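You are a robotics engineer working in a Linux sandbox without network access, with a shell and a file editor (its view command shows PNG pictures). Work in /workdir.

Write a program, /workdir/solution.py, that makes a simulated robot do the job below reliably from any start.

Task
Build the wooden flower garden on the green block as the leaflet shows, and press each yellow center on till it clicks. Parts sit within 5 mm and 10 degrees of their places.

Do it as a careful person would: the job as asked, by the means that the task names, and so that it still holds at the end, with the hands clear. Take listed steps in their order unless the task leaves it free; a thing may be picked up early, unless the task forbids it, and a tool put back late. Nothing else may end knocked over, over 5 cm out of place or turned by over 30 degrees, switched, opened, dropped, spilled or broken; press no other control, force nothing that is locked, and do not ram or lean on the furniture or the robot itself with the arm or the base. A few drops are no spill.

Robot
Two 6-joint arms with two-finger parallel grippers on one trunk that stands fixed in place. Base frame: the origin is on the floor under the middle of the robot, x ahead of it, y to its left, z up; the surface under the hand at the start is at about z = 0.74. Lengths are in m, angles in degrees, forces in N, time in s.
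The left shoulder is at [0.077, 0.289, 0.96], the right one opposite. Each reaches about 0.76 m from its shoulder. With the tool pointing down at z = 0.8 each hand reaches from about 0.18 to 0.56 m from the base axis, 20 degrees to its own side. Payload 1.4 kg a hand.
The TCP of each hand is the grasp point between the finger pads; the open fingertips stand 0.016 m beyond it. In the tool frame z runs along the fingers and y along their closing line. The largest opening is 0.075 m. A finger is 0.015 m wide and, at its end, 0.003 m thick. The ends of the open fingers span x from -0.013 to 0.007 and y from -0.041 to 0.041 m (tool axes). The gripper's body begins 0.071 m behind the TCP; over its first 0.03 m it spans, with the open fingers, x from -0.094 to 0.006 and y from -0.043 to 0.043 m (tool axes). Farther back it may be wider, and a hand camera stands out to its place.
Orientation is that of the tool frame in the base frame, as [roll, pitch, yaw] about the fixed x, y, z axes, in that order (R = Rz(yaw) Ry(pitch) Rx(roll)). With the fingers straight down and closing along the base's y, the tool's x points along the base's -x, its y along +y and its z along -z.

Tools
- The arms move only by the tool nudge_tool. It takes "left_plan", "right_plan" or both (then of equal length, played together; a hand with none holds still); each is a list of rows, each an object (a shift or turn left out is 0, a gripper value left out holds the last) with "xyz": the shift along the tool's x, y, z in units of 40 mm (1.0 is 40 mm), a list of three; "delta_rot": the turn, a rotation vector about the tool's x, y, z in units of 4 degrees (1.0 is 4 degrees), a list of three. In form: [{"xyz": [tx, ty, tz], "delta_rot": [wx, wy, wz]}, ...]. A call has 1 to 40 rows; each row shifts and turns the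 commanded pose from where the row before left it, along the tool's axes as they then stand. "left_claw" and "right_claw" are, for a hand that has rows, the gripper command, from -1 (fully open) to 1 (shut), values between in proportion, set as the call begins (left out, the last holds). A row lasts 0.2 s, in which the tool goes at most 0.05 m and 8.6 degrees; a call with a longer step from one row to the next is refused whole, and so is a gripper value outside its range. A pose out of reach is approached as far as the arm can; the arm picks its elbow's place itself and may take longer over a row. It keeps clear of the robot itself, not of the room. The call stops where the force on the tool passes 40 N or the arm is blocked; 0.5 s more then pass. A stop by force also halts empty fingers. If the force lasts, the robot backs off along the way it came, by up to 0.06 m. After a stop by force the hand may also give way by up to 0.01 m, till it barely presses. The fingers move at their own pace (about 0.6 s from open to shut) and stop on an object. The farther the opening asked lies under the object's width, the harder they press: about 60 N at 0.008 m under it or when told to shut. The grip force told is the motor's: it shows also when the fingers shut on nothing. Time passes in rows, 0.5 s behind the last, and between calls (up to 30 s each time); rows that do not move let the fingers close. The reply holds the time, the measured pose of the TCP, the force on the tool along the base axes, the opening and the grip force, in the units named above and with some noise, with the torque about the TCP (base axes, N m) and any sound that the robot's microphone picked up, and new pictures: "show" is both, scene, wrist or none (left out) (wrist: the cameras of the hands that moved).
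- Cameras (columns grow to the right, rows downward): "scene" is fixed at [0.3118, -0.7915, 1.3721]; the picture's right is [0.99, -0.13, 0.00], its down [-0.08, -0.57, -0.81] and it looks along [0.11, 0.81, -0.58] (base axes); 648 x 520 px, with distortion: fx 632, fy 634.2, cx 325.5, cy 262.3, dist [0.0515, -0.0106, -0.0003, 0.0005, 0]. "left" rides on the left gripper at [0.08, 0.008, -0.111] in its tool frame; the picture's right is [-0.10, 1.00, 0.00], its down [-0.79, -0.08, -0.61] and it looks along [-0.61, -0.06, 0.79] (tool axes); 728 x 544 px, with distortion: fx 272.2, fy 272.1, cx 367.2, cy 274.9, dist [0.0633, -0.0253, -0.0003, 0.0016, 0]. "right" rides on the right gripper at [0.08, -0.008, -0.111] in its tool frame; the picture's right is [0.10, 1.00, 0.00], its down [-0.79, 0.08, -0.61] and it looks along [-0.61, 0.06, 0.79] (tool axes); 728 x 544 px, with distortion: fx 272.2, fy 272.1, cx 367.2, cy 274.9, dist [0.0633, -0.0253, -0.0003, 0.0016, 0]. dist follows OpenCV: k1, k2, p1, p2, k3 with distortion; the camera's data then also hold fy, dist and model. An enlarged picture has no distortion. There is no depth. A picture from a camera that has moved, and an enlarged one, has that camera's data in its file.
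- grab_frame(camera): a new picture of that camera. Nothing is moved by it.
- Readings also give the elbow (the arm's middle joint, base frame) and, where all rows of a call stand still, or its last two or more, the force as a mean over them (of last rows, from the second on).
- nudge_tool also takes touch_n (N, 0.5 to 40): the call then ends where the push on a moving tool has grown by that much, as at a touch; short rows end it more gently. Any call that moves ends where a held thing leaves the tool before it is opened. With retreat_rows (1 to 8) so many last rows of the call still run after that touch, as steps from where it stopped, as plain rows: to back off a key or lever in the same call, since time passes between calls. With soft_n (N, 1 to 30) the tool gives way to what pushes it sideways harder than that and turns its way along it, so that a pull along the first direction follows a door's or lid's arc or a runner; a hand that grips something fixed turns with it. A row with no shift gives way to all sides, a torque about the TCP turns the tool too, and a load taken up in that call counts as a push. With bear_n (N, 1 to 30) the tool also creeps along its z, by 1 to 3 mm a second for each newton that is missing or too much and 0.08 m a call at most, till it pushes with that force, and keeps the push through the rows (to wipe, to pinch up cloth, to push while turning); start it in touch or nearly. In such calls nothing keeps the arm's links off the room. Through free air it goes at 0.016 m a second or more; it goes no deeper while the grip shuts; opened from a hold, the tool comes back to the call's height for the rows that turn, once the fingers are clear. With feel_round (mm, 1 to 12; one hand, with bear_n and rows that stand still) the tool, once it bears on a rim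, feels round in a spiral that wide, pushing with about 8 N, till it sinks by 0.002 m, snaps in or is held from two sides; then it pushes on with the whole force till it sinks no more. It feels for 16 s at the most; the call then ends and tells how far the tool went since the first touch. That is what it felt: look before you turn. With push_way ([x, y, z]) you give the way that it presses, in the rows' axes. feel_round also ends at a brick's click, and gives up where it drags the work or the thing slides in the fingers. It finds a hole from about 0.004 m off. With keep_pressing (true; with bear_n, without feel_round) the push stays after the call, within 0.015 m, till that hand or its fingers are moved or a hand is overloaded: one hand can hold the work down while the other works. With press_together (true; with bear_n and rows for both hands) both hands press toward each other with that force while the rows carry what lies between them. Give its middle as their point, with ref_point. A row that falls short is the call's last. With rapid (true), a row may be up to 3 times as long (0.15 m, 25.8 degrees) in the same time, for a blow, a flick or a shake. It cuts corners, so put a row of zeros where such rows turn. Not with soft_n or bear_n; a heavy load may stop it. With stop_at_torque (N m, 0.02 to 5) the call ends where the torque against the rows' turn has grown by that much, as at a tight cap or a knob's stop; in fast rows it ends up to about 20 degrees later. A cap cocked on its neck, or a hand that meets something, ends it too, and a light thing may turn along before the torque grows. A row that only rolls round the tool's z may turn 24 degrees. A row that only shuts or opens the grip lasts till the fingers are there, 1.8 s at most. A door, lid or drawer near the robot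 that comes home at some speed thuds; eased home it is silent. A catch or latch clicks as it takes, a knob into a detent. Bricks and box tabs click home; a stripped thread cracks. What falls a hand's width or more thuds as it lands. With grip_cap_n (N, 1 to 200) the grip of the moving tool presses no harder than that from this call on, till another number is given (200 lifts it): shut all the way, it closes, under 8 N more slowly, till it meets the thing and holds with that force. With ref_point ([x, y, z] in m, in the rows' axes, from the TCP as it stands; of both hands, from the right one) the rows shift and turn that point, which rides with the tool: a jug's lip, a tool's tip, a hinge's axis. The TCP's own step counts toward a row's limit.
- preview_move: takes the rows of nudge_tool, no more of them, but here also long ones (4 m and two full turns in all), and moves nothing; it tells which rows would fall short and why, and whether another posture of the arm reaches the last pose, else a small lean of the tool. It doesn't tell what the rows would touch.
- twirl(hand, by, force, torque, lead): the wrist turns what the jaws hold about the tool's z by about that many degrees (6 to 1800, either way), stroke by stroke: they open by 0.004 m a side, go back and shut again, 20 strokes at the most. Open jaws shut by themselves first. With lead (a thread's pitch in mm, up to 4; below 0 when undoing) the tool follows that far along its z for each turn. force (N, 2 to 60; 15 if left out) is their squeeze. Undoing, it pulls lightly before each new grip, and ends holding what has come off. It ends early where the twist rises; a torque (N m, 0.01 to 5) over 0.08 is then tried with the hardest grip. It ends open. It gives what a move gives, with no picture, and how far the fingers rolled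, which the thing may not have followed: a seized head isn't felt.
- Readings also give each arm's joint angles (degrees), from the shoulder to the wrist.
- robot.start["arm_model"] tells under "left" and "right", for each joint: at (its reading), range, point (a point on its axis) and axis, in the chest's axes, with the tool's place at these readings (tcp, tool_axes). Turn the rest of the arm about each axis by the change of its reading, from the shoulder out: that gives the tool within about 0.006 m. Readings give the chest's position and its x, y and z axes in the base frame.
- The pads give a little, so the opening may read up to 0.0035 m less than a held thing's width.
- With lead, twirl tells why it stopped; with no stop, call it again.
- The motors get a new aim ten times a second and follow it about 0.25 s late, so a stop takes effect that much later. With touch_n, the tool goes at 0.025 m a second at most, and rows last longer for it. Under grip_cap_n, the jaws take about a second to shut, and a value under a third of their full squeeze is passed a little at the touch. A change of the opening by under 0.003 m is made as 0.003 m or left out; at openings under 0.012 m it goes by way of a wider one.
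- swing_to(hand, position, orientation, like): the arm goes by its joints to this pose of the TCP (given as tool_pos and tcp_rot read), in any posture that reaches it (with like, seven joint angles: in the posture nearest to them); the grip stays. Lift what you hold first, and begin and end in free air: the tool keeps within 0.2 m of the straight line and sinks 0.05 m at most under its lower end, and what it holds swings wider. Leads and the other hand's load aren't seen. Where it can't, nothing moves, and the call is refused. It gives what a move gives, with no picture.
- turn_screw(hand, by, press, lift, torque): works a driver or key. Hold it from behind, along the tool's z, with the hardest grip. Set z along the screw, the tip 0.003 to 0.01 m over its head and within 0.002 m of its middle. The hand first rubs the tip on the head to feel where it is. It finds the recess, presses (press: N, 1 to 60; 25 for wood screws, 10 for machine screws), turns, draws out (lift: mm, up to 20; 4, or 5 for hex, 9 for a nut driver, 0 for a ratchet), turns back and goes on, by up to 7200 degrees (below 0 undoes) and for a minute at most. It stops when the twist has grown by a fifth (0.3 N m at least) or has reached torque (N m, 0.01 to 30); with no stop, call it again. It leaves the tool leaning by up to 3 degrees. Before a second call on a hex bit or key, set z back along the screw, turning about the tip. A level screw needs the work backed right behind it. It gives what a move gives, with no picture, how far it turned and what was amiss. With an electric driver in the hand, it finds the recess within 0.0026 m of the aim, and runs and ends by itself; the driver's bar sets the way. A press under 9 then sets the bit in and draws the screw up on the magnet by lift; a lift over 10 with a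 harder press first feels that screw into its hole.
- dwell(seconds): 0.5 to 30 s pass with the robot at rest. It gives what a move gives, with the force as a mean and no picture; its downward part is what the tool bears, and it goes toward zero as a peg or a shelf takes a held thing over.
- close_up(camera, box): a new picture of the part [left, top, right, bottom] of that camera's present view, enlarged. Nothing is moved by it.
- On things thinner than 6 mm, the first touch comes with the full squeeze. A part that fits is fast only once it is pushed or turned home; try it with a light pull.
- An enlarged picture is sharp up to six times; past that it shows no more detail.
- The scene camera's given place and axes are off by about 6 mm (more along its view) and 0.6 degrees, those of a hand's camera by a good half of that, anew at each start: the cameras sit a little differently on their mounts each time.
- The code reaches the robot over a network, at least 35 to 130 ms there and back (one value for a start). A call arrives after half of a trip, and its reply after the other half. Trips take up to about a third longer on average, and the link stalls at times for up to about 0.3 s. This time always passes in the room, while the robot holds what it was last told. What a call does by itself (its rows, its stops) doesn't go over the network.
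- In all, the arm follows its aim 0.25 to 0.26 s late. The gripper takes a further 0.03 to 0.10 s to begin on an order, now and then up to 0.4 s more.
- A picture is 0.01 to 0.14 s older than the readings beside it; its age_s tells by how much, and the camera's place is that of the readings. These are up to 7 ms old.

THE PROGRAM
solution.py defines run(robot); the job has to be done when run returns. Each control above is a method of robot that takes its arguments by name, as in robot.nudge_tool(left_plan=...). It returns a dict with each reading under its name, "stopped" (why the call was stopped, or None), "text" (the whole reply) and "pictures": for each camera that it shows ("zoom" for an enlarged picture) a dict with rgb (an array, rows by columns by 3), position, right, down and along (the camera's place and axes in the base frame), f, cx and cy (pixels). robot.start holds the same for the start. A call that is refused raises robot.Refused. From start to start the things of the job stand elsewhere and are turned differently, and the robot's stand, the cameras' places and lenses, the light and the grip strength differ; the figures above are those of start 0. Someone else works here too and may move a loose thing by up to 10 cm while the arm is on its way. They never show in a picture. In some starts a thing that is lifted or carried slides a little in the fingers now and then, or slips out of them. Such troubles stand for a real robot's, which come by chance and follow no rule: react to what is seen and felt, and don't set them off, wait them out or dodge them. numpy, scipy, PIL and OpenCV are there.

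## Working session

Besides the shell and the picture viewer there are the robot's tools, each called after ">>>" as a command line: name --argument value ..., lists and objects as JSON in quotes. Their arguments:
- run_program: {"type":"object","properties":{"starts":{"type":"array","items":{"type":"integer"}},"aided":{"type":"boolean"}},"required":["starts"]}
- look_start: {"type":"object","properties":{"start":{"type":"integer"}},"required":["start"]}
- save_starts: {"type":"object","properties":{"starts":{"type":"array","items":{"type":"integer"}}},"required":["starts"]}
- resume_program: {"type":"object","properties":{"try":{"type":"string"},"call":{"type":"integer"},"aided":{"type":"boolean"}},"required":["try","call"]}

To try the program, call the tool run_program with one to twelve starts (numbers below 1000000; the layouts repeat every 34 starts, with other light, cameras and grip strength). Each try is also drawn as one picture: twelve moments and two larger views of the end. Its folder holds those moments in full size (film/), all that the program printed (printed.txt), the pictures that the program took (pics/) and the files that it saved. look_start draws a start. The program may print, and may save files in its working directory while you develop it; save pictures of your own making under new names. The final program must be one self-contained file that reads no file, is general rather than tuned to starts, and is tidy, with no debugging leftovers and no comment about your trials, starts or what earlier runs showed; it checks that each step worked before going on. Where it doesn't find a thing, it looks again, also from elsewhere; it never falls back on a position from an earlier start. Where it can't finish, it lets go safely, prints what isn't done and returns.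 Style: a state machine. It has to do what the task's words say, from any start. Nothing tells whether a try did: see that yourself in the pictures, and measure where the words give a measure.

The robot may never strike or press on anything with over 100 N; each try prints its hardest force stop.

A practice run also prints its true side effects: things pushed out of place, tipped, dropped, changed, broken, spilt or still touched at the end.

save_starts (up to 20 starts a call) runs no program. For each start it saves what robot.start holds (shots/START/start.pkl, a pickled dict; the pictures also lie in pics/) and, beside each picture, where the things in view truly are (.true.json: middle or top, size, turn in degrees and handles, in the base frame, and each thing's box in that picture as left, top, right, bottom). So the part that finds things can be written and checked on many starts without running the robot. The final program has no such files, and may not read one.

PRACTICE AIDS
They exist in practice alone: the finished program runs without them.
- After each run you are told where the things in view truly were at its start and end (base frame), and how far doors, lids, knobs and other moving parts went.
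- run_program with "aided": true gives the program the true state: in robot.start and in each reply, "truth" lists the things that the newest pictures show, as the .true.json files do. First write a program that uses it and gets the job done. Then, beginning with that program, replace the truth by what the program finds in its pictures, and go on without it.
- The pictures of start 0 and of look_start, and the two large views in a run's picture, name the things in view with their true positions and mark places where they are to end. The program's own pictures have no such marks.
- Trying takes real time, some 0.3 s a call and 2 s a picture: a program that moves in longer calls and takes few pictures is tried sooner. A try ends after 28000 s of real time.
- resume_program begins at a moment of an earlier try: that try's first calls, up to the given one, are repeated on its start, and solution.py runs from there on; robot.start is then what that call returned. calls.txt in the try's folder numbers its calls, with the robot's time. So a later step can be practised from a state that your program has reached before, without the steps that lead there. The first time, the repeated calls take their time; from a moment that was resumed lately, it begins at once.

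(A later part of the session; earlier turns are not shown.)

```bash
cd /workdir && cat src/h_plan.py src/i_crew.py
```

```text
# --------------------------------------------------------------------------
# Planning: grips, ways through the air, and spots to set a part down between
# --------------------------------------------------------------------------

PAD = 10 * MM
LEANS = np.array([-16, -8, 0, 8, 15, 22, 29, 35, 41]) * DEG
NEVER, RELAY_COST = 1000.0, 4.0
COST = operator.itemgetter(0)


class Grip:
    """The tool's pose T in a part's frame."""

    def __init__(self, pads, heading, width, lean):
        turn = tool_turn(heading * DEG, lean)
        dip = 6 * (np.cos(lean) - 1) + 5.5 * abs(np.sin(lean))  # of the fingertips' corner, in mm
        self.T = pose((np.array(pads) + dip * UP) * MM - turn[:, 2] * PAD, turn)
        self.width, self.lean = width * MM, lean
        self.wide = min(self.width + 18 * MM, FULL_OPENING)
        self.slack = min(self.width + 9 * MM, FULL_OPENING)


def equal_poses(thing, T):
    count = thing.kind.symmetry
    return [T @ pose(turn=rot_z(2 * np.pi * k / count)) for k in range(count)]


class Space:
    """The room a hand has among some things, given as clouds of points.

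    The leaflet leans back somewhere behind the parts and is not measured, so
    reaching past the far edge of the ground that they cover counts as a risk.
    """

    def __init__(self, clouds, ground):
        self.points = np.vstack([[0, 0, 0], *clouds])
        self.lanes = np.arange(-0.8, 0.8, 0.02)
        aside = np.maximum(np.abs(self.lanes[:, None] - ground[:, 1]) - 0.06, 0)
        self.edge = (ground[:, 0] - 0.3 * aside).max(1)

    def gap(self, shape, T):
        return min(shape.gap(apply(inv(T), self.points)), TRUNK.gap(apply(T, shape.corners)))

    def overreach(self, shape, T):
        x, y, z = apply(T, shape.corners).T
        return max((x - np.interp(y, self.lanes, self.edge) - 0.35 * (z - TABLE)).max(), 0)

    def cost(self, hand, T, opening, rise):
        """How awkward it is to come straight down to T from that far above."""
        shape, error = finger_shape(round(opening / MM), True), hand.told @ inv(hand.world())
        postures = [inverse(error @ shifted(T, up * UP), hand.side) for up in (0, rise)]
        room = min(map(leeway, postures))
        if room < 3 * DEG:
            return NEVER
        above_tips = shape.corners[shape.corners[:, 2] < 0]
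        gap = min(apply(T, above_tips)[:, 2].min() - TABLE,
                  *(self.gap(shape, shifted(T, up * UP)) for up in np.linspace(0, rise, 3)))
        if gap < 2 * MM:
            return NEVER
        twisted = (postures[0][4] - np.pi / 2) ** 2 + 0.2 * postures[0][5] ** 2
        return (6 * np.exp(-room / (9 * DEG)) + 8 * np.exp(-gap / (5 * MM)) + twisted
                + (self.overreach(shape, T) / (20 * MM)) ** 2)

    def best(self, hand, part, T, grip, opening, rise):
        """The cost and the pose of the handiest among a part's poses that look the same as T."""
        return min(((self.cost(hand, same @ grip.T, opening, rise), same) for same in equal_poses(part, T)), key=COST)

    def route(self, hand, goal, load):
        """Postures that lead to the goal posture over everything, or None."""
        error = inv(hand.told) @ hand.world()
        solids = [(hand.shape, error)] + ([(load.shape, error @ load.local)] if load else [])

        def room(q):
            T = forward(q, hand.side)
            gap = min(min(self.gap(shape, T @ at), apply(T @ at, shape.corners)[:, 2].min() - TABLE)
                      for shape, at in solids)
            return gap, self.overreach(hand.shape, T @ error)

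        def leg(a, b, ends):
            start, end = forward(a, hand.side), forward(b, hand.side)
            length = norm(start[:3, 3] - end[:3, 3]) + 0.12 * np.abs(a - b).max()
            risk = 0.0
            for q in np.linspace(a, b, int(length / 0.012) + 3)[1:]:
                gap, over = room(q)
                place = forward(q, hand.side)[:3, 3]
                least = min(0.016, *(near - 0.002 + 0.1 * norm(place - at) for at, near, _ in ends))
                if gap < least:
                    return NEVER
                risk = max(risk, 8 * (0.03 - gap) * (least == 0.016), 8 * (over - max(far for *_, far in ends)))
            return length + risk

        def stations(q):
            T = forward(q, hand.side)
            inward = unit((shoulder(hand.side) - T[:3, 3]) * [1, 1, 0])
            raised = [inverse(shifted(T, up * UP + back * inward), hand.side)
                      for up in (0.04, 0.09, 0.14, 0.19, 0.25, 0.31) for back in (0, 0.06, 0.14) if back < up]
            return [q] + [station for station in raised if leeway(station) > 2 * DEG]

        ends = [(forward(q, hand.side)[:3, 3], *room(q)) for q in (hand.q, goal)]
        outs, ins = ([(leg(station, q, ends) if station is not q else 0, station) for station in stations(q)]
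                     for q in (hand.q, goal))
        best, path = NEVER, None
        for (out, a), (back, b) in sorted(itertools.product(outs, ins), key=lambda pair: pair[0][0] + pair[1][0]):
            if out + back + 0.12 * np.abs(a - b).max() < best:
                cost = out + back + leg(a, b, ends)
                if cost < best:
                    best, path = cost, [a] * (a is not hand.q) + [b] * (b is not goal) + [goal]
        return path


class Step:
    """One part of the leaflet: its kind, what it goes onto, where (mm), and how deep (mm)."""

    def __init__(self, name, base, place, depth):
        self.name, self.base, self.seat, self.depth = name, base, at_mm(*place), depth * MM
        self.part = None

    def goal(self):
        return self.base.world() @ self.seat


def leaflet(things):
    named = {thing.name: thing for thing in things}
    lawn, stems = named['lawn'], [(named[size + ' stem'], STEM_HEIGHTS[size]) for size in ('short', 'middling', 'long')]
    return [Step('fence', lawn, (*FENCE_SLOT, -HOLE_DEPTH), HOLE_DEPTH),
            Step('toadstool', lawn, (*TOADSTOOL_HOLE, -HOLE_DEPTH), HOLE_DEPTH),
            *(Step(size + ' stem', lawn, (*STEM_HOLES[size], -HOLE_DEPTH), HOLE_DEPTH)
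              for size in ('long', 'middling', 'short')),
            *(Step('leaf', stem, (0, 0, height - 60), 60) for stem, height in stems),
            *(Step(colour + ' blossom', stem, (0, 0, height - 18), 18)
              for colour, (stem, height) in zip(('pink', 'red', 'purple'), stems)),
            *(Step('center', stem, (0, 0, height - 9), 9) for stem, height in stems)]


Way = collections.namedtuple('Way', 'cost hand grip T')
Haul = collections.namedtuple('Haul', 'cost part hand grip spot')


def room_for(part, things):
    """The space among all things but the part.  Until the holder is found, its stems may stand anywhere."""
    found = [thing for thing in things if thing.found and not isinstance(thing.parent, Hand)]
    ground = np.vstack([[0.42, 0, TABLE], *(apply(thing.world(), thing.shape.corners) for thing in found)])
    unknown = [SEARCH_GRID[::8, ::8].reshape(-1, 3) + (TABLE + 0.18) * UP] * (not things[1].found)
    return Space([thing.cloud() for thing in found if thing is not part] + unknown, ground)


def ways(space, hands, part, T, rise, letting_go):
    """For every hand and grip, the best way to come down on a part at T."""
    for hand, hold, lean in itertools.product(hands, part.kind.holds, LEANS):
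        grip = Grip(*hold, lean)
        cost, at = space.best(hand, part, T, grip, grip.slack if letting_go else grip.wide, rise)
        yield Way(cost, hand, grip, at)


def spots(part, things):
    """Free places on the table amid the things, the most central and roomy first."""
    found = [thing for thing in things if thing.found]
    hull = ConvexHull(np.vstack([apply(thing.world(), thing.shape.corners)[:, :2] for thing in found]))
    others = cKDTree(np.vstack([thing.cloud()[:, :2] for thing in found if thing is not part]))
    grid = SEARCH_GRID[::10, :440:10].reshape(-1, 3)[:, :2]
    inside = -(grid @ hull.equations[:, :2].T + hull.equations[:, 2]).max(1)
    room = others.query(grid)[0] - part.kind.rests[0].reach
    cost = norm(grid - [0.36, -0.04], axis=1) - 3 * np.minimum(room, 0.045) - 3 * np.minimum(inside, 0.02)
    return [grid[k] for k in np.argsort(cost) if room[k] > 0.015 and inside[k] > 0][:14]


def plan(step, part, hands, things):
    """The cheapest haul: straight to the part's place, or to a spot where it can be gripped anew."""
    space = room_for(part, things)
    picks = list(ways(space, hands, part, part.handy(), 0.045, False))
    places = [way._replace(cost=way.cost + ((way.grip.lean - 20 * DEG) / (15 * DEG)) ** 2)
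              for way in ways(space, hands, part, step.goal(), step.depth + 0.02, True)]
    best = min((Haul(pick.cost + place.cost, part, pick.hand, pick.grip, None) for pick, place in zip(picks, places)),
               key=COST)
    picks, places = sorted(picks, key=COST)[:2], sorted(places, key=COST)[:3]
    if not part.kind.rests or best.cost < picks[0].cost + places[0].cost + RELAY_COST:
        return best
    rest = part.kind.rests[0]
    for spot, yaw in itertools.product(spots(part, things), np.arange(0, 2 * np.pi / rest.symmetry, 22.5 * DEG)):
        T = pose([*spot, 0], rot_z(yaw)) @ rest.T
        first = min((way._replace(cost=way.cost + space.best(way.hand, part, T, way.grip, way.grip.wide, 0.045)[0])
                     for way in picks), key=COST)
        if first.cost + RELAY_COST < best.cost:
            second = min(way.cost + space.best(way.hand, part, T, way.grip, way.grip.wide, 0.045)[0] for way in places)
            best = min(best, Haul(first.cost + second + RELAY_COST, part, first.hand, first.grip, T), key=COST)
    return best

# --------------------------------------------------------------------------
# What a hand can do
# --------------------------------------------------------------------------

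STIFFNESS = np.array([80, 80, 80, 10, 10, 10.0])  # of the joints, in N m per radian
IN_FINGERS = spread([2.5, 0.3, 2.5], [0.7, 3, 0.7])
IN_HOLE = spread([0.15, 0.15, 0.1], [0.7, 0.7, 0])


class Setback(Exception):
    """Something did not go as planned."""


class Worker(Hand):
    """A hand that moves, looks and grips among the things."""

    def __init__(self, robot, belief, name, things):
        super().__init__(robot, belief, name)
        self.things, self.load, self.parked = things, None, False

    def reach(self, T):
        q = self.posture(T)
        if q is None or leeway(q) < -2 * DEG:
            raise Setback('out of reach')
        return q

    def travel(self, goal, **options):
        """Go to a posture over everything."""
        path = room_for(self.load, self.things).route(self, goal, self.load)
        self.parked = False
        if not path or not self.follow(path, **options):
            raise Setback('the way is blocked')

    def park(self):
        if not self.parked:
            self.travel(inverse(pose([0.26, -0.38 * self.side, 1.04], tool_turn(0, 15 * DEG)), self.side))
            self.parked = True

    def glide(self, T, stride=0.02, **options):
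        """Go straight to a true pose nearby."""
        here = self.world()
        shares = np.linspace(0, 1, int(norm(T[:3, 3] - here[:3, 3]) / 0.025) + 2)[1:]
        if not self.follow([self.reach(between(here, T, share)) for share in shares], stride, **options):
            raise Setback('the hand ran into something')

    def lift(self, height, **options):
        self.glide(shifted(self.world(), height * UP), **options)

    def bear(self, force, **options):
        """Stay put and push with a force (base axes), by leading each joint as its softness needs."""
        here = forward(self.q, self.side)[:3, 3]
        point = apply(self.load.local if self.load else np.eye(4), np.zeros(3))
        levers = np.array([apply(forward(self.q + step, self.side), point) - apply(forward(self.q, self.side), point)
                           for step in np.eye(6) * 1e-5]) / 1e-5
        torques = levers @ force
        friction = self.lag.mean(0) + np.tanh(torques / 0.5) * (self.lag[1] - self.lag[0]) / 2
        target = forward(self.q + friction + torques / STIFFNESS, self.side)
        step = pose_twist(inv(self.aim) @ target)
        rows = int(max(norm(step[:3]) / 0.005, norm(step[3:]) / (2 * DEG))) + 1
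        return self.send([between(self.aim, target, (k + 1) / rows) for k in range(rows)], 1, **options)

    def fingers(self, opening, **options):
        self.send([], 4, **{self.name + '_claw': 1 - 2 * opening / FULL_OPENING}, **options)

    def view(self):
        """The picture that came with the last move, else a new one."""
        pictures = self.reply['pictures']
        if self.name not in pictures:
            pictures.update(self.robot.grab_frame(camera=self.name)['pictures'])
        return View(self, pictures[self.name], self.things)

    def close_up(self, wide, points):
        """An enlarged view of some points of the base frame."""
        picture = wide.picture
        pixels = picture.project(apply(inv(self.camera.world()), points))
        size = np.array([picture.width, picture.height])
        half = size * np.clip(((np.ptp(pixels, axis=0) + 24) / size).max(), 1 / 6, 0.6) / 2
        middle = np.clip((pixels.min(0) + pixels.max(0)) / 2, half, size - half)
        box = np.r_[middle - half, middle + half].round().astype(int).tolist()
        view = View(self, self.robot.close_up(camera=self.name, box=box)['pictures']['zoom'], self.things)
        self.told = view.picture.told @ inv(picture.told) @ self.told
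        self.arrive(inverse(self.told, self.side))
        return view

    def take(self, part):
        """Count a part as held.  The fingers have centred and squared it between them."""
        local = inv(self.world()) @ part.world()
        part.put(self, local, np.zeros((6, 6)))
        self.load, part.packed, part.placed = part, False, False

    def loosen(self, share=1.0):
        """Allow for the held part having slid between the pads."""
        lever = carry(inv(pose(PAD * UP)) @ self.load.local)
        self.load.doubt(lever @ IN_FINGERS @ lever.T * share ** 2)
```

```bash
cd /workdir && cat src/j_machine.py; cat dev/trace.py dev/opt.py dev/mk.sh dev/xlib.py
```

```text
# --------------------------------------------------------------------------
# The state machine
# --------------------------------------------------------------------------

NAMES = ('lawn', 'holder', 'long stem', 'middling stem', 'short stem', 'fence', 'pink blossom', 'purple blossom',
         'red blossom', 'toadstool', 'leaf', 'leaf', 'leaf', 'center', 'center', 'center')

# Where to look round from: the hand, its x and y, heading and lean.  The first round is always made.
FIRST_ROUND = (('right', 0.24, -0.14, 0, 10), ('right', 0.24, -0.26, 0, 0), ('right', 0.36, -0.32, 20, 0),
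               ('right', 0.36, -0.20, -40, 10), ('right', 0.44, -0.20, 0, 10),
               ('left', 0.24, -0.02, 0, 10), ('left', 0.36, 0.04, -20, 10), ('left', 0.36, 0.28, -80, 0))
SECOND_ROUND = (('left', 0.36, 0.22, 40, 0), ('left', 0.28, 0.28, -80, 0), ('left', 0.24, 0.04, 0, 0),
                ('right', 0.44, -0.26, 0, 20), ('right', 0.40, -0.26, -60, 30), ('right', 0.32, -0.44, 40, 0))
HOVER = 45 * MM


class Gardener:
    """Each state is a method that does its piece of work, checks it, and returns the next state."""

    def __init__(self, robot):
        belief = Belief()
        self.things = [Thing(belief, name) for name in NAMES]
        self.hands = {name: Worker(robot, belief, name, self.things) for name in ('right', 'left')}
        self.steps = leaflet(self.things)
        self.hand, self.step, self.haul, self.part = self.hands['right'], None, None, None
        self.tries = collections.Counter()

    def run(self, state=None):
        state = state or self.survey
        while state:
            try:
                state = state()
            except Setback as setback:
                self.trouble = str(setback)
                state = self.recover

    def use(self, hand):
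        """Only one hand works at a time; the other waits at its own side."""
        for other in self.hands.values():
            if other is not hand:
                other.park()
        self.hand = hand

    def look_from(self, name, x, y, heading, lean):
        self.use(self.hands[name])
        T = pose([x, y, 0.99], tool_turn(heading * DEG, lean * DEG))
        self.hand.travel(inverse(T, self.hand.side), show='wrist')
        self.hand.view().review()

    def survey(self):
        for vantage in FIRST_ROUND + SECOND_ROUND:
            if vantage in FIRST_ROUND or not all(thing.found for thing in self.things):
                self.look_from(*vantage)
        return self.choose

    def choose(self):
        """Take up the first step that is not done, with the part and grip that suit it best."""
        self.step = next((step for step in self.steps if not step.part), None)
        if not self.step:
            return self.finish
        self.tries[self.step] += 1
        if self.tries[self.step] > 5:
            return self.finish
        parts = [thing for thing in self.things if thing.name == self.step.name and thing.found and not thing.placed]
        hands = [hand for hand in self.hands.values() if hand.has_bearings]
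        hauls = [plan(self.step, part, hands, self.things) for part in parts]
        if not hauls or min(hauls, key=COST).cost >= NEVER:
            return self.search
        self.haul = min(hauls, key=COST)
        self.part = self.haul.part
        return self.approach

    def search(self):
        for vantage in FIRST_ROUND + SECOND_ROUND:
            self.look_from(*vantage)
            if any(thing.name == self.step.name and thing.certain and not thing.placed for thing in self.things):
                break
        return self.choose

    def grasp_pose(self):
        part, grip = self.part, self.haul.grip
        cost, T = room_for(part, self.things).best(self.hand, part, part.handy(), grip, grip.wide, HOVER)
        return T @ grip.T if cost < NEVER else None

    def approach(self):
        """Hover over the part and see exactly where it is now."""
        self.use(self.haul.hand)
        hand, part, T = self.hand, self.part, self.grasp_pose()
        claw = {hand.name + '_claw': 1 - 2 * self.haul.grip.wide / FULL_OPENING}
        hand.travel(hand.reach(shifted(T, HOVER * UP)), show='wrist', **claw)
        before, view = part.world(), hand.view()
        part.doubt(spread([2, 2, 0], [0, 0, 3]) * (part.parent is None))
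        view.review()
        if not part.found or norm(part.world()[:3, 3] - before[:3, 3]) > 0.02:
            return self.choose
        if not hand.close_up(view, apply(part.world(), part.shape.corners)).observe(part, 2):
            part.eyes = []
            return self.choose
        return self.grip

    def grip(self):
        hand, part, grip, T = self.hand, self.part, self.haul.grip, self.grasp_pose()
        if T is None:
            return self.choose
        hand.glide(shifted(T, (HOVER - 6 * MM) * UP))
        hand.glide(T, 0.012)
        hand.fingers(0)
        if not -4.5 * MM < hand.opening - grip.width < 3 * MM:
            raise Setback('the fingers missed the ' + part.name)
        slip = (inv(hand.world()) @ T)[:3, 3] * [1, 0, 1]
        part.put(hand, shifted(inv(grip.T), slip), np.zeros((6, 6)))
        hand.load, part.packed, part.placed = part, False, False
        hand.loosen()
        hand.lift(HOVER)
        return self.carry

    def held(self):
        if not -4.5 * MM < self.hand.opening - self.haul.grip.width < 3 * MM:
            raise Setback(f'the {self.part.name} has slipped out of the fingers')

    def tool_at(self, up):
        """Where the tool has to be for the part to be so far above its goal."""
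        goal = self.haul.spot if self.haul.spot is not None else self.step.goal()
        return goal @ pose(up * UP, rot_z(self.turn)) @ inv(self.part.local)

    def carry(self):
        """Bring the part over its goal."""
        hand, part, step, spot = self.hand, self.part, self.step, self.haul.spot
        goal, above = (step.goal(), step.depth + 0.015) if spot is None else (spot, 0.02)
        grip = self.haul.grip
        cost, T = room_for(part, self.things).best(hand, part, goal, grip, grip.slack, above)
        self.turn = yaw_of(inv(goal) @ T)
        hand.travel(hand.reach(self.tool_at(above)), show='wrist')
        self.held()
        hand.loosen()
        return self.sight if spot is None else self.set_down

    def sight(self):
        """Measure the held part and what it goes onto in the same pictures."""
        hand, part, step = self.hand, self.part, self.step
        view = hand.view()
        if not view.take_bearings(self.things[0]):
            raise Setback('the lawn is not in sight')
        bases = [step.base] * (step.base is not self.things[0])
        for thing in (part, *bases):
            view.observe(thing, 3)
        mouth = apply(step.goal(), box((-8, 8), (-8, 8), (0,)) * MM + step.depth * UP)
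        low = part.shape.points[part.shape.points[:, 2] < 0.025]
        close = hand.close_up(view, np.vstack([mouth, apply(part.world(), low)]))
        fits = [close.observe(thing, 2) for thing in (part, step.base)]
        return self.enter

    def offset(self):
        """Where the part's foot is from its seat, along the seat's axes."""
        return apply(inv(self.step.goal()), self.part.world()[:3, 3])

    def enter(self):
        """Line the part up just over the mouth and feel whether it goes in."""
        hand, step = self.hand, self.step
        mouth = min(step.depth, 42 * MM)
        for attempt in range(6):
            for allowed in (0.5, 0.6, 0.7, 0.9, 1.2):
                near = hand.reach(self.tool_at(step.depth + 2.5 * MM))
                run_up = hand.reach(self.tool_at(step.depth + 14 * MM)) - near
                hand.follow([near + np.copysign(np.maximum(np.abs(run_up), 0.6 * DEG), run_up)])
                hand.follow([near], 0.005)
                if norm(self.offset()[:2]) < allowed * MM:
                    break
            hand.glide(self.tool_at(mouth - 7 * MM), 0.004)
            self.held()
            if self.offset()[2] < mouth - 3.5 * MM or step.name == 'center' and self.offset()[2] < mouth:
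                return self.seat
        self.tries[step] += 2
        if self.tries[step] > 5:
            raise Setback('does not go in')
        hand.glide(self.tool_at(step.depth + 12 * MM), show='wrist')
        hand.loosen(0.5)
        return self.sight

    def seat(self):
        hand = self.hand
        hand.glide(self.tool_at(-3 * MM), 0.006)
        if self.step.name == 'center':
            for force in (8, 14, 20, 26, 32, 37):
                hand.bear(-force * UP)
                if 'click' in hand.reply['text']:
                    break
        else:
            hand.bear(-6 * UP)
        return self.release

    def release(self):
        hand, part, step = self.hand, self.part, self.step
        hand.bear(0 * UP)
        hand.fingers(self.haul.grip.slack)
        part.put(step.base, step.seat, IN_HOLE)
        hand.load, part.placed, step.part = None, True, part
        hand.lift(max(step.depth + 0.015, HOVER), show='wrist')
        return self.check

    def check(self):
        view = self.hand.view()
        view.take_bearings(self.things[0])
        self.part.doubt(spread([0.3, 0.3, 3], [1, 1, 5]) * (self.part.parent.name != 'lawn'))
        view.observe(self.part, 2)
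        return self.choose

    def set_down(self):
        hand, part = self.hand, self.part
        hand.view().observe(part, 3)
        hand.glide(self.tool_at(-1.5 * MM), 0.008)
        hand.fingers(self.haul.grip.wide)
        part.lay(self.haul.spot, 3, 5)
        hand.load = None
        hand.lift(HOVER)
        return self.choose

    def recover(self):
        print('setback:', self.trouble)
        return None

    def finish(self):
        for hand in self.hands.values():
            hand.park()


def run(robot):
    Gardener(robot).run()
# dev wrapper: traces states, fits and moves; checkpoints for resume
import copy
TN={'fence':'picket fence','lawn':'lawn block','holder':'stem block','toadstool':'wooden toadstool','leaf':'leaf pair','center':'flower center'}
OUT=open('trace.txt','w'); G=[None]
def say(*a): print(*a,file=OUT,flush=True)
def fm(x,n=1): return '['+' '.join(('%.'+str(n)+'f')%v for v in x)+']'
Spy.__getstate__=lambda s:{'x':0}
Spy.__setstate__=lambda s,d:None
def _ga(s,name):
    if name.startswith('__') or name=='r': raise AttributeError(name)
    def f(**k):
        r=getattr(s.r,name)(**k); s.note(name,k,r); return r
    return f
Spy.__getattr__=_ga
_fit=View.fit
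def fit(self,thing,restarts=0,start=None):
    made=[]; F=globals()['Fit']
    class Rec(F):
        def __init__(s,*a,**k): F.__init__(s,*a,**k); made.append(s)
    globals()['Fit']=Rec
    try: r=_fit(self,thing,restarts,start)
    finally: globals()['Fit']=F
    b=r or max(made,key=lambda f:f.count); g=G[0]
    if g and (thing is g.part or g.step and thing is g.step.base or thing.name=='lawn'):
        n=max(i for i,e in enumerate(LOG) if e['pics'] and abs(next(iter(e['pics'].values()))['f']-self.picture.f)<.01)
        LOG[n]['extra'].setdefault('fits',[]).append(dict(name=thing.name,ok=r is not None,T=b.T,guess=b.guess,prior=inv(b.trust),screens=[(next((t.name for t in self.things if t.shape is sh),round(self.hand.opening/MM)),T) for sh,T in self.screens(thing)]))
        say('    #%d %s %s f%d sup %.2f n%d d%s s%s'%(n,'fit' if r else 'FAIL',thing.name,self.picture.f,b.support,b.count,fm(vec(inv(b.guess)@b.T)),fm(sig(b.cov),2)))
    return r
View.fit=fit
_send=Arm.send
def send(self,aims,still=0,**o):
    r=_send(self,aims,still,**o); g=G[0]; t=self.reply['text']
    ex=' '.join(l for l in t.split('\n') if not l.startswith(('left','right','chest','time')) and 'ictur' not in l)[:200]
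    if g and g.now in('enter','seat','release','press','grip','set_down') or not r:
        say('    @%d t%.0f'%(len(LOG)-1,self.reply['time']),'off',fm(g.offset()/MM) if self.load and g.step else fm(self.world()[:3,3]/MM),'F',fm(self.force),'op %.1f sq %.0f'%(self.opening/MM,self.squeeze),'' if r else 'STOP',ex if (not r or 'click' in t or 'hud' in t) else '')
    return r
Arm.send=send
def wrap_state(name):
    f=getattr(Gardener,name)
    def g(self):
        self.now=name; G[0]=self
        if name in CHECKPOINTS: pickle.dump(self,open('ck%03d.pkl'%(len(LOG)-1),'wb'))
        say('%s @%d t%.0f'%(name.upper(),len(LOG)-1,self.hand.reply['time']),*(('%s %s lean %.0f x%.0f cost %.1f%s'%(self.step.name,self.haul.hand.name,self.haul.grip.lean/DEG,self.haul.grip.T[0,3]/MM,self.haul.cost,' RELAY'*(self.haul.spot is not None)),) if name=='approach' else (self.trouble,) if name=='recover' else ()))
        if name=='choose': say('    ',''.join('.?#P'[int(t.found)+int(t.certain)+int(t.placed)] for t in self.things))
        if name=='choose' and sum(s.part is not None for s in self.steps)>=LIMIT: return self.finish
        return f(self)
    g.__name__=name; setattr(Gardener,name,g)
CHECKPOINTS=('choose',); LIMIT=99; RESUME=None
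for _n in [n for n in('survey','choose','search','approach','grip','carry','sight','enter','seat','press','release','check','set_down','recover','finish','inspect') if hasattr(Gardener,n)]: wrap_state(_n)
def run(robot):
    import types; m=types.ModuleType(__name__); m.__dict__.update(globals()); sys.modules[__name__]=m
    R=Spy(robot)
    try:
        if RESUME:
            g=pickle.load(open(RESUME,'rb'))
            for h in g.hands.values(): h.robot=R
            g.tries.clear(); g.run(g.choose)
        else: Gardener(R).run()
    finally: R.dump()
LIMIT=99
#!/bin/sh
cd /workdir; cat src/*.py dev/xlib.py "$@" > solution.py
import sys,pickle,time,os
LOG=[]
class Spy:
    """dev wrapper: logs all calls (pictures as files)"""
    def __init__(s,robot): s.r=robot; s.start=robot.start; s.Refused=robot.Refused; s.tag=''; s.note('start',{},robot.start)
    def note(s,name,k,r):
        e={a:b for a,b in r.items() if a!='pictures'}
        e['pics']={c:dict(p) for c,p in r.get('pictures',{}).items()}
        for c,p in e['pics'].items():
            p['file']=f'i{len(LOG):03d}_{c}.png'; cv2.imwrite(p['file'],p.pop('rgb')[:,:,::-1],[16,1])
        e.update(call=name,kw=k,tag=s.tag,extra={}); LOG.append(e)
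    def dump(s): pickle.dump(LOG,open('log.pkl','wb'))
    def __getattr__(s,name):
        def f(**k):
            r=getattr(s.r,name)(**k); s.note(name,k,r); return r
        return f
def truth(reply):
    T={}
    for t in reply.get('truth',[]): T.setdefault(t['name'],[]).append(t)
    return T
np.set_printoptions(precision=2,suppress=True,linewidth=170,sign=' ',floatmode='fixed')
def vec(T): x=pose_twist(T); return np.r_[x[:3]/MM,x[3:]/DEG]
def sig(c): s=np.sqrt(np.abs(np.diag(c))); return np.r_[s[:3]/MM,s[3:]/DEG]
```

```bash
cd /workdir && cat dev/mock.py dev/sm.py dev/fv.py dev/th.py dev/tr.sh dev/devlib.py; ls runs/014_start0 | head -30; ls runs/014_start0/film
```

```text
# crude offline robot (no physics) to shake out programming errors: python3 dev/mock.py START [event...]
from devlib import *
from lay import things
import runpy,shutil
TN={'fence':'picket fence','lawn':'lawn block','holder':'stem block','toadstool':'wooden toadstool','leaf':'leaf pair','center':'flower center'}
RGB=dict(purple=(130,60,180),pink=(240,120,170),red=(200,35,35),wood=(205,150,90),yellow=(230,190,30),lawn=(140,180,80),green=(35,110,45),white=(235,232,225),dark=(35,35,35))
@functools.lru_cache(None)
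def dense(sh): return (np.random.default_rng(0).dirichlet([.7]*3,60)@np.vstack([h.points[h.simplices] for h in sh.hulls])).reshape(-1,3)
class Refused(Exception): pass
class Mock:
    Refused=Refused
    def __init__(s,n,hook=None):
        st=pickle.load(open(f'/workdir/shots/{n}/start.pkl','rb')); TR=things(n); s.t=0; s.hook=hook; s.n=0
        s.T={h:rp(st,h) for h in('left','right')}; s.op={h:.075 for h in s.T}; s.held={h:None for h in s.T}; s.M={h:inv(s.T[h])@Picture(st['pictures'][h]).told for h in s.T}; s.th=[]
        for nm in NAMES:
            x=[x for x in TR if x['name']==TN.get(nm,nm)][0]; TR.remove(x); s.th.append([nm,pose([*x['centre'][:2],x['foot_top_z'][nm in('lawn','holder')]],rot_z(x['yaw']*DEG))])
        s.start=s.reply(['left','right'])
    def shot(s,h,box=None):
        C=s.T[h]@s.M[h]; f,cx,cy=272.,364.,272.
        if box: k=728/(box[2]-box[0]); f,cx,cy=f*k,(cx-box[0])*k,(cy-box[1])*k
        im=np.full((1088,1456,3),150,np.uint8); B=inv(C); polys=[]
        for sh,T,rank in [(KINDS[n].shape,T,n in('lawn','holder')) for n,T in s.th]+[(finger_shape(round(s.op[h]/MM),False),s.T[h],0)]:
            p=apply(B@T,sh.points)
            if p[:,2].min()<.004: continue
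            px=np.int32(np.clip((p[:,:2]/p[:,2:]*f+[cx,cy]+.25)*2*16,-3e5,3e5)); d=norm(p,axis=1)
            for l,c in zip(sh.lumps,sh.colours): polys.append((rank*9+d[l].mean(),cv2.convexHull(px[l]),np.array(RGB[c])*(.75 if sh.rims else 1)))
            for l in sh.tops: polys.append((rank*8+d.min()-.001,cv2.convexHull(px[l]),np.array(RGB[sh.colours[0]])))
            for l in sh.rims: polys.append((rank*7+d.min()-.002,cv2.convexHull(px[l]),np.array(RGB[sh.colours[0]])*.2))
        for _,p,c in sorted(polys,key=lambda x:-x[0]): cv2.fillConvexPoly(im,p,tuple(map(float,c)),8,4)
        return dict(rgb=cv2.resize(im,(728,544),interpolation=cv2.INTER_AREA),position=C[:3,3],right=C[:3,0],down=C[:3,1],along=C[:3,2],f=f,cx=cx,cy=cy)
    def reply(s,show=(),text=''):
        r=dict(time=s.t,stopped=None,text=text,pictures={h:s.shot(h) for h in show})
        for h,T in s.T.items():
            r.update({h+'_tool_pos':T[:3,3].tolist(),h+'_tcp_rot':Rotation.from_matrix(T[:3,:3]).as_euler('xyz',degrees=True).tolist(),h+'_opening':s.op[h],h+'_finger_force':0,h+'_ft_force':[0,0,0]})
        return r
    def grab_frame(s,camera): return dict(text='',stopped=None,pictures={camera:s.shot(camera)})
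    def close_up(s,camera,box): return dict(text='',stopped=None,pictures={'zoom':s.shot(camera,box)})
    def nudge_tool(s,show=None,**k):
        h='left' if 'left_plan' in k else 'right'; side=1 if h=='right' else -1; text=''; s.n+=1
        if not hasattr(s,'aim'): s.aim=dict(s.T); s.q={g:inverse(s.T[g],1 if g=='right' else -1) for g in s.T}
        assert 1<=len(k[h+'_plan'])<=40
        if s.hook: s.hook(s,h)
        if h+'_claw' in k:
            c=k[h+'_claw']; assert -1<=c<=1; s.op[h]=(1-c)/2*.075; s.held[h]=None
            for t in s.th[2:]:
                p=apply(inv(s.T[h])@t[1],dense(KINDS[t[0]].shape)); p=p[(np.abs(p[:,0])<.006)&(np.abs(p[:,2]-.008)<.008)&(np.abs(p[:,1])<.0375)]
                if len(p) and c>.9: s.op[h]=min((w[2]*MM for w in KINDS[t[0]].holds),key=lambda w:abs(w-np.ptp(p[:,1])))-.001; s.held[h]=(t,shifted(inv(s.T[h])@t[1],[0,-(p[:,1].max()+p[:,1].min())/2,0])); break
        for row in k[h+'_plan']:
            x=np.r_[np.array(row['xyz'])*.04,np.array(row['delta_rot'])*4*DEG]; assert norm(x[:3])<=.05 and norm(x[3:])<=8.6*DEG,x
            s.aim[h]=s.aim[h]@twist_pose(x); c=inverse(s.aim[h],side); s.t+=.2
            if c is None: text='out of reach'; s.aim[h]=s.T[h]; break
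            q=np.clip(s.q[h],c-FRICTION_LAG[1],c-FRICTION_LAG[0]); T=forward(q,side)
            if s.held[h]:
                t,L=s.held[h]; W=T@L; floor=TABLE-(KINDS[t[0]].shape.points@W[2,:3]).min()
                for n,o in s.th:
                    if o is t[1]: continue
                    d=apply(inv(o),W[:3,3])
                    if n=='lawn' and abs(d[0])<.11 and abs(d[1])<.05: floor=max(floor,.748)
                    if 'stem' in n and norm(d[:2])<.02 and t[0][-4:] in('leaf','ssom','nter'): floor=max(floor,o[2,3]+(STEM_HEIGHTS[n[:-5]]-{'leaf':60,'ssom':18,'nter':9}[t[0][-4:]])*MM)
                if W[2,3]<floor:
                    if W[2,3]<floor-.02 and t[0]=='center': text='a click'
                    T=shifted(s.T[h],min(floor-t[1][2,3],0)*UP); q=inverse(T,side)
                t[1]=T@L
            s.q[h],s.T[h]=q,T
        s.t+=.5
        return s.reply([h] if show else (),text)
if __name__=='__main__':
    n=int(sys.argv[1]); d=f'/workdir/runs/mock{n}'; shutil.rmtree(d,ignore_errors=True); os.makedirs(d); os.chdir(d)
    hook=None
    if len(sys.argv)>2: exec(open(sys.argv[2]).read())
    m=Mock(n,hook); t0=time.time(); runpy.run_path('/workdir/solution.py')['run'](m)
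    print('calls',m.n,'sim %.0f real %.0f'%(m.t,time.time()-t0)); print([(n[:3],*np.int32(np.round(apply(inv(m.th[0][1]),T[:3,3])/MM)).tolist()) for n,T in m.th[2:]])
# compact view of a trace: python3 dev/sm.py RUN [from_call to_call]
import sys,re
run=sys.argv[1]; lo,hi=(int(sys.argv[2]),int(sys.argv[3])) if len(sys.argv)>2 else (0,9999)
out=''; now=''; at=0
for l in open(f'/workdir/runs/{run}/trace.txt'):
    w=l.split()
    if not l.startswith(' '):
        now=w[0]; at=int(w[1][1:]); last=None
        if not lo<=at<=hi: continue
        if now=='APPROACH': out+='\n'+' '.join(w[1:2]+w[3:]).replace(' lean ',' ').replace(' cost ',' c')+':'
        elif now in('RECOVER','SEARCH','SET_DOWN'): out+=' <'+' '.join(w[:2]+w[3:])+'>'
        elif now in('SIGHT','SEAT'): out+=' '+now[:2]+w[1]
        continue
    if not lo<=at<=hi: continue
    if 'FAIL' in l and now in('APPROACH','SIGHT','CHECK','SET_DOWN','GRIP') and not(now=='APPROACH' and 'lawn' in l): out+=' !%s%s(%s)'%(w[2][:4],w[0],re.search(r'sup (\S+ n\d+)',l)[1])
    if w[0][0]=='@' and now in('ENTER','SEAT'):
        x=[float(v) for v in re.search(r'off \[(.*?)\]',l)[1].split()]
        if now=='SEAT': out+=' %.1f'%x[2]+('*' if 'click' in l else '')+('S' if 'STOP' in l else '')
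        else:
            if last is not None and x[2]<last[2]-.3 and k%2==0 and k>0: out+=' (%.1f,%.1f)>%.0f'%(last[0],last[1],x[2]); k=-1
            elif last is None: k=0
            if k%2==1 and k>0: out+='.'
            k+=1; last=x
print(out)
# python3 dev/fv.py [-w WIDTH] RUN:N[:name] ...  redo logged fits with the current code and draw them
from devlib import *
_L={}
def log(run):
    if run not in _L: _L[run]=pickle.load(open(f'/workdir/runs/{run}/log.pkl','rb'))
    return _L[run]
def scr(f): return [(KINDS[n].shape if isinstance(n,str) else finger_shape(n,True),T) for n,T in f['screens']]
def refit(run,n,f,P=None,**k):
    P=P or pic('/workdir/runs/'+run,log(run)[n]); return Fit(P,KINDS[f['name']].shape,f['guess'],f['prior'],scr(f),**k)
if __name__=='__main__':
    A=sys.argv[1:]; W=480
    if A[0]=='-w': W=int(A[1]); A=A[2:]
    ims=[]
    for a in A:
        run,n,*nm=a.split(':'); n=int(n); e=log(run)[n]; P=pic('/workdir/runs/'+run,e)
        fs=[f for f in e['extra'].get('fits',[]) if not nm or nm[0] in f['name']]; fs=list({f['name']:f for f in fs}.values())
        F=[refit(run,n,f,P,start=f['T'] if np.trace(f['prior'][:3,:3])>4e-4 else None) for f in fs]
        for f,x in zip(fs,F): print(a,f['name'],'sup %.2f n%d'%(x.support,x.count),vec(inv(x.guess)@x.T))
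        crop=(0,0,P.width,P.height)
        if nm and fs and P.f<300:
            px=P.project(apply(F[0].T,KINDS[fs[0]['name']].shape.points)); c=(px.max(0)+px.min(0))/2; r=max(np.ptp(px,axis=0).max()*.6,30); c=np.clip(c,[r*4/3,r],[P.width-r*4/3,P.height-r]); crop=(c[0]-r*4/3,c[1]-r,c[0]+r*4/3,c[1]+r)
        k=max(1,round(W/(crop[2]-crop[0])))
        ims.append(cv2.resize(draw(P,fits=F,scale=k,crop=crop),(W,W*3//4),interpolation=cv2.INTER_AREA))
    c=min(len(ims),max(1,1460//W)); ims+=[ims[0]*0]*(-len(ims)%c)
    cv2.imwrite('/workdir/dev/t1.png',np.vstack([np.hstack(ims[i:i+c]) for i in range(0,len(ims),c)]))
# truth history: python3 dev/th.py RUN namepart
import pickle,sys,numpy as np
L=pickle.load(open(f'/workdir/runs/{sys.argv[1]}/log.pkl','rb')); seen=[]
for i,e in enumerate(L):
    for t in e.get('truth',[]):
        if sys.argv[2] in t['name'] and e['pics']:
            k=(*np.round(np.array(t['centre'])*1000).astype(int).tolist(),int(t['yaw']),t['tilt'])
            if not any(np.abs(np.subtract(k,s)).max()<=1 for s in seen): seen.append(k); print(i,k,end='; ')
print()
# sh dev/tr.sh RUN FROM_REGEX NLINES
awk -v p="$2" '$0~p{f=1} f' /workdir/runs/$1/trace.txt | head -${3:-50} | cut -c1-170 | sed 's/^    / /'
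import sys,pickle,json,glob,os,time; sys.path.insert(0,'/workdir/dev')
_src=''.join(open(f).read() for f in sorted(glob.glob('/workdir/src/*.py')))
open('/tmp/SRC.py','w').write(_src)
exec(compile(_src,'/tmp/SRC.py','exec'),globals())
from tile import tile
from scipy.optimize import least_squares
np.set_printoptions(precision=2,suppress=True,linewidth=170,sign=' ',floatmode='fixed')
def pic(run,e,c=None):
    p=dict(e['pics'][c] if c else next(iter(e['pics'].values()))); p['rgb']=cv2.imread(f'{run}/{p["file"]}')[:,:,::-1]; return Picture(p)
def vec(T): x=pose_twist(T); return np.r_[x[:3]/MM,x[3:]/DEG]
def sig(c): s=np.sqrt(np.diag(c)); return np.r_[s[:3]/MM,s[3:]/DEG]
def rp(e,h='right'): return pose(e[h+'_tool_pos'],Rotation.from_euler('xyz',e[h+'_tcp_rot'],degrees=True).as_matrix())
def draw(P,items=(),fits=(),scale=1,crop=None):
    im=np.uint8(P.rgb[:,:,::-1]).copy()
    if scale!=1: im=cv2.resize(im,None,fx=scale,fy=scale,interpolation=cv2.INTER_CUBIC)
    S=lambda p:tuple(np.int32(np.round(((np.asarray(p)+.5)*scale-.5)*16)).tolist())
    for sh,T in items:
        for p in Outline(P,sh,T).pixels: cv2.circle(im,S(p),6,(255,255,0),-1,16,4)
    for f in fits:
        if f.expected<6: continue
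        o=f.outline
        for p,n,d in zip(o.pixels,o.normals,f.offsets):
            if np.isfinite(d): cv2.line(im,S(p),S(p+n*d*5),(0,0,255) if abs(d)>3*f.grain else (255,255,0),1,16,4)
            else: cv2.circle(im,S(p),14,(255,0,255),-1,16,4)
    if crop is not None: l,t,r,b=[max(0,int(v*scale)) for v in crop]; im=im[t:b,l:r]
    return im
calls.txt
ck010.pkl
ck031.pkl
ck049.pkl
ck122.pkl
ck144.pkl
ck164.pkl
ck227.pkl
ck237.pkl
ck260.pkl
ck321.pkl
ck371.pkl
ck422.pkl
ck567.pkl
ck592.pkl
ck621.pkl
film
film.png
i000_left.png
i000_right.png
i000_scene.png
i002_right.png
i003_right.png
i004_right.png
i005_right.png
i006_right.png
i008_left.png
i009_left.png
i010_left.png
i012_right.png
00_0s.png
01_47s.png
02_85s.png
03_121s.png
04_171s.png
05_240s.png
06_376s.png
07_515s.png
08_672s.png
09_786s.png
10_918s.png
11_1035s.png
```

```bash
cd /workdir && python3 dev/sm.py 014_start0 2>&1 | head -150; ls runs/014_start0/*.png | grep -v '/i[0-9]'
```

```text
@10 fence right 15 x15 c2.7: SI@18... (-0.3,-0.2)>11 SE@26 1.2 0.8 !fenc#31(0.46 n82)
@31 toadstool right 22 x-4 c1.4: SI@38.. (0.2,0.2)>11 SE@44 -0.3 -1.1
@49 long stem right 22 x-4 c0.1: SI@56 !long#56(0.68 n55).. (-0.2,-0.1)>20... (0.2,0.5)>19.. (-0.4,0.2)>19.... (-0.8,-0.0)>19.... (0.3,-0.6)>19..... (1.4,-0.3)>19 SI@104 !long#104(0.64 n55)... (-0.5,-0.1)>17.. (-0.1,0.2)>12 SE@117 -1.3 -1.8
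@122 middling stem right 15 x-3 c0.4: SI@129 !midd#129(0.57 n39).... (-0.1,0.5)>11 SE@139 -0.3 -0.7
@144 short stem right 22 x-4 c0.4: SI@151... (-0.2,-0.4)>12 SE@159 -0.6 -1.2
@164 leaf left 22 x-21 c2.3: SI@172.... (-0.0,-0.1)>42..... (-0.3,-0.8)>42.... (-0.8,-0.2)>42..... (-0.2,0.1)>42.... (0.1,-0.4)>35 SE@222 0.2 -2.0
@227 leaf left 29 x-0 c5.3 RELAY: <SET_DOWN @234>
@237 leaf right 22 x-0 c0.8: SI@245 !midd#245(0.65 n34).... (-0.5,-0.5)>35 SE@255 0.1 -1.3
@260 leaf left 41 x-0 c5.0: SI@268.. (-0.3,0.1)>42..... (-0.0,-0.2)>59..... (-0.6,0.1)>59.... (-0.2,-0.6)>57..... (0.7,-0.0)>34 SE@316 0.6 -1.3 !leaf#321(0.04 n2)
@321 pink blossom left 29 x-0 c0.6: SI@328 !shor#328(0.37 n7). (-0.5,0.1)>18.... (-0.4,-0.5)>18..... (-0.2,-0.1)>18. (0.3,-0.4)>17..... (0.1,-1.2)>11 SE@366 0.4 -1.4
@371 red blossom right 15 x-0 c2.3: SI@379 !midd#379(0.27 n3).. (-0.1,0.4)>18.... (-0.8,0.3)>18.... (0.5,0.1)>18.. (-0.4,0.4)>17.... (0.1,-0.3)>10 SE@417 0.3 -0.4
@422 purple blossom right 22 x-0 c0.7: SI@429 !long#429(0.07 n3) !long#430(0.00 n0)... (-0.5,-0.3)>18... (0.7,0.1)>18.... (-0.5,-0.0)>19... (3.5,0.6)>20. (0.3,-0.2)>18.... (-0.4,0.1)>18 SI@473 !long#473(0.11 n4) !long#474(0.00 n0)... (-0.2,0.0)>18... (0.4,-0.2)>18... (-0.4,-0.4)>18... (0.1,-0.5)>18.... (-0.7,0.2)>18..... SI@521 !long#521(0.07 n3) !long#522(0.00 n0).... (0.4,-0.2)>18..... (-0.4,0.8)>18.... (-0.3,0.2)>18..... (0.3,0.2)>13 SE@562 1.1 -0.5 !purp#567(0.02 n1)
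@567 center right 22 x-4 c4.9: SI@574 !shor#574(0.44 n4)... (0.1,0.2)>2 SE@582 0.8 -0.5 -2.2 -4.5 -10.0 -11.2 -1.5S
@592 center right 22 x-4 c5.2: SI@599..... (0.1,-1.9)>9 SE@611 7.8 6.7 5.0 -3.2 -6.6 -8.2 0.9S !cent#621(0.00 n0)
@621 center right 22 x-4 c6.2: <RECOVER @625 the hand ran into something>
runs/014_start0/film.png
```

View /workdir/runs/014_start0/film.png

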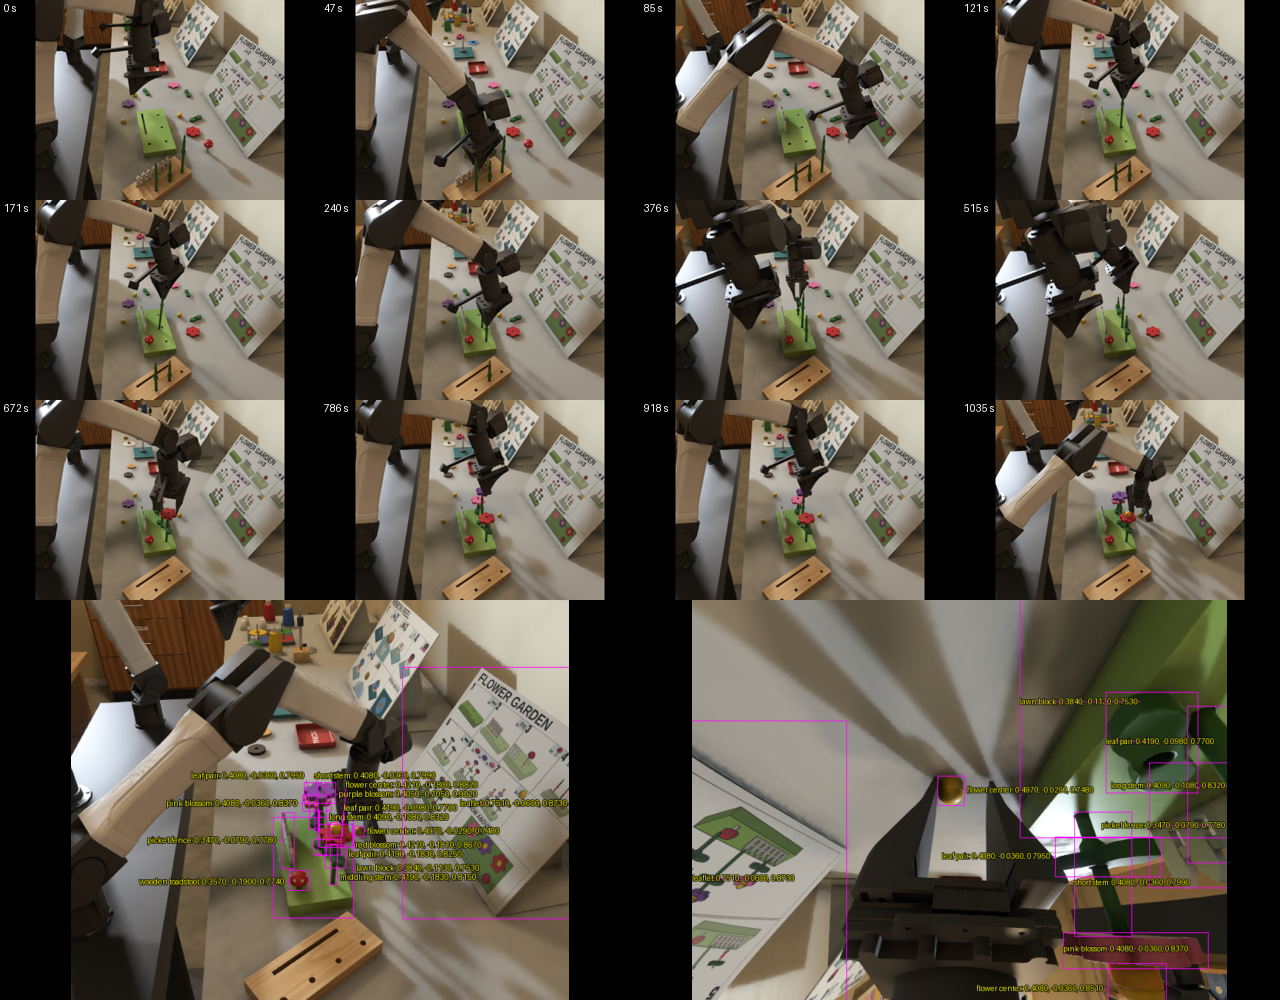

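```bash
cd /workdir && export OMP_NUM_THREADS=1 && rm -f dev/t1.png && python3 dev/fv.py -w 480 014_start0:173 014_start0:246 014_start0:329 014_start0:380 014_start0:430 014_start0:575 2>&1 | tail -20
```

```text
014_start0:173 leaf sup 0.71 n178 [-0.40  0.34  0.53 -1.15  0.06  0.71]
014_start0:173 short stem sup 0.90 n28 [ 0.02 -0.03 -0.02  0.04  0.03 -0.00]
014_start0:246 leaf sup 0.99 n434 [-0.13 -0.55  0.67  0.58  0.00 -0.10]
014_start0:246 middling stem sup 0.98 n89 [-0.02  0.19  0.32 -0.39  0.02  0.02]
014_start0:329 pink blossom sup 0.99 n572 [-0.13  0.12  0.24  0.21  0.02  0.10]
014_start0:329 short stem sup 0.87 n33 [ 0.09  0.14  0.47  0.07  0.18 -0.02]
014_start0:380 red blossom sup 0.97 n558 [-0.17 -0.58  0.87 -0.10  0.24  0.14]
014_start0:380 middling stem sup 0.79 n22 [-0.10 -0.16  0.03  0.18 -0.06 -0.01]
014_start0:430 purple blossom sup 0.88 n481 [-0.25 -0.27  0.46  0.24  0.11  0.09]
014_start0:430 long stem sup 0.00 n0 [-0.00  0.00  0.00 -0.00 -0.00 -0.00]
014_start0:575 center sup 0.73 n83 [-0.26  0.17  0.54  0.00 -0.86  0.09]
014_start0:575 short stem sup 0.75 n33 [ 0.08  0.11  0.09 -0.03  0.08 -0.04]
```

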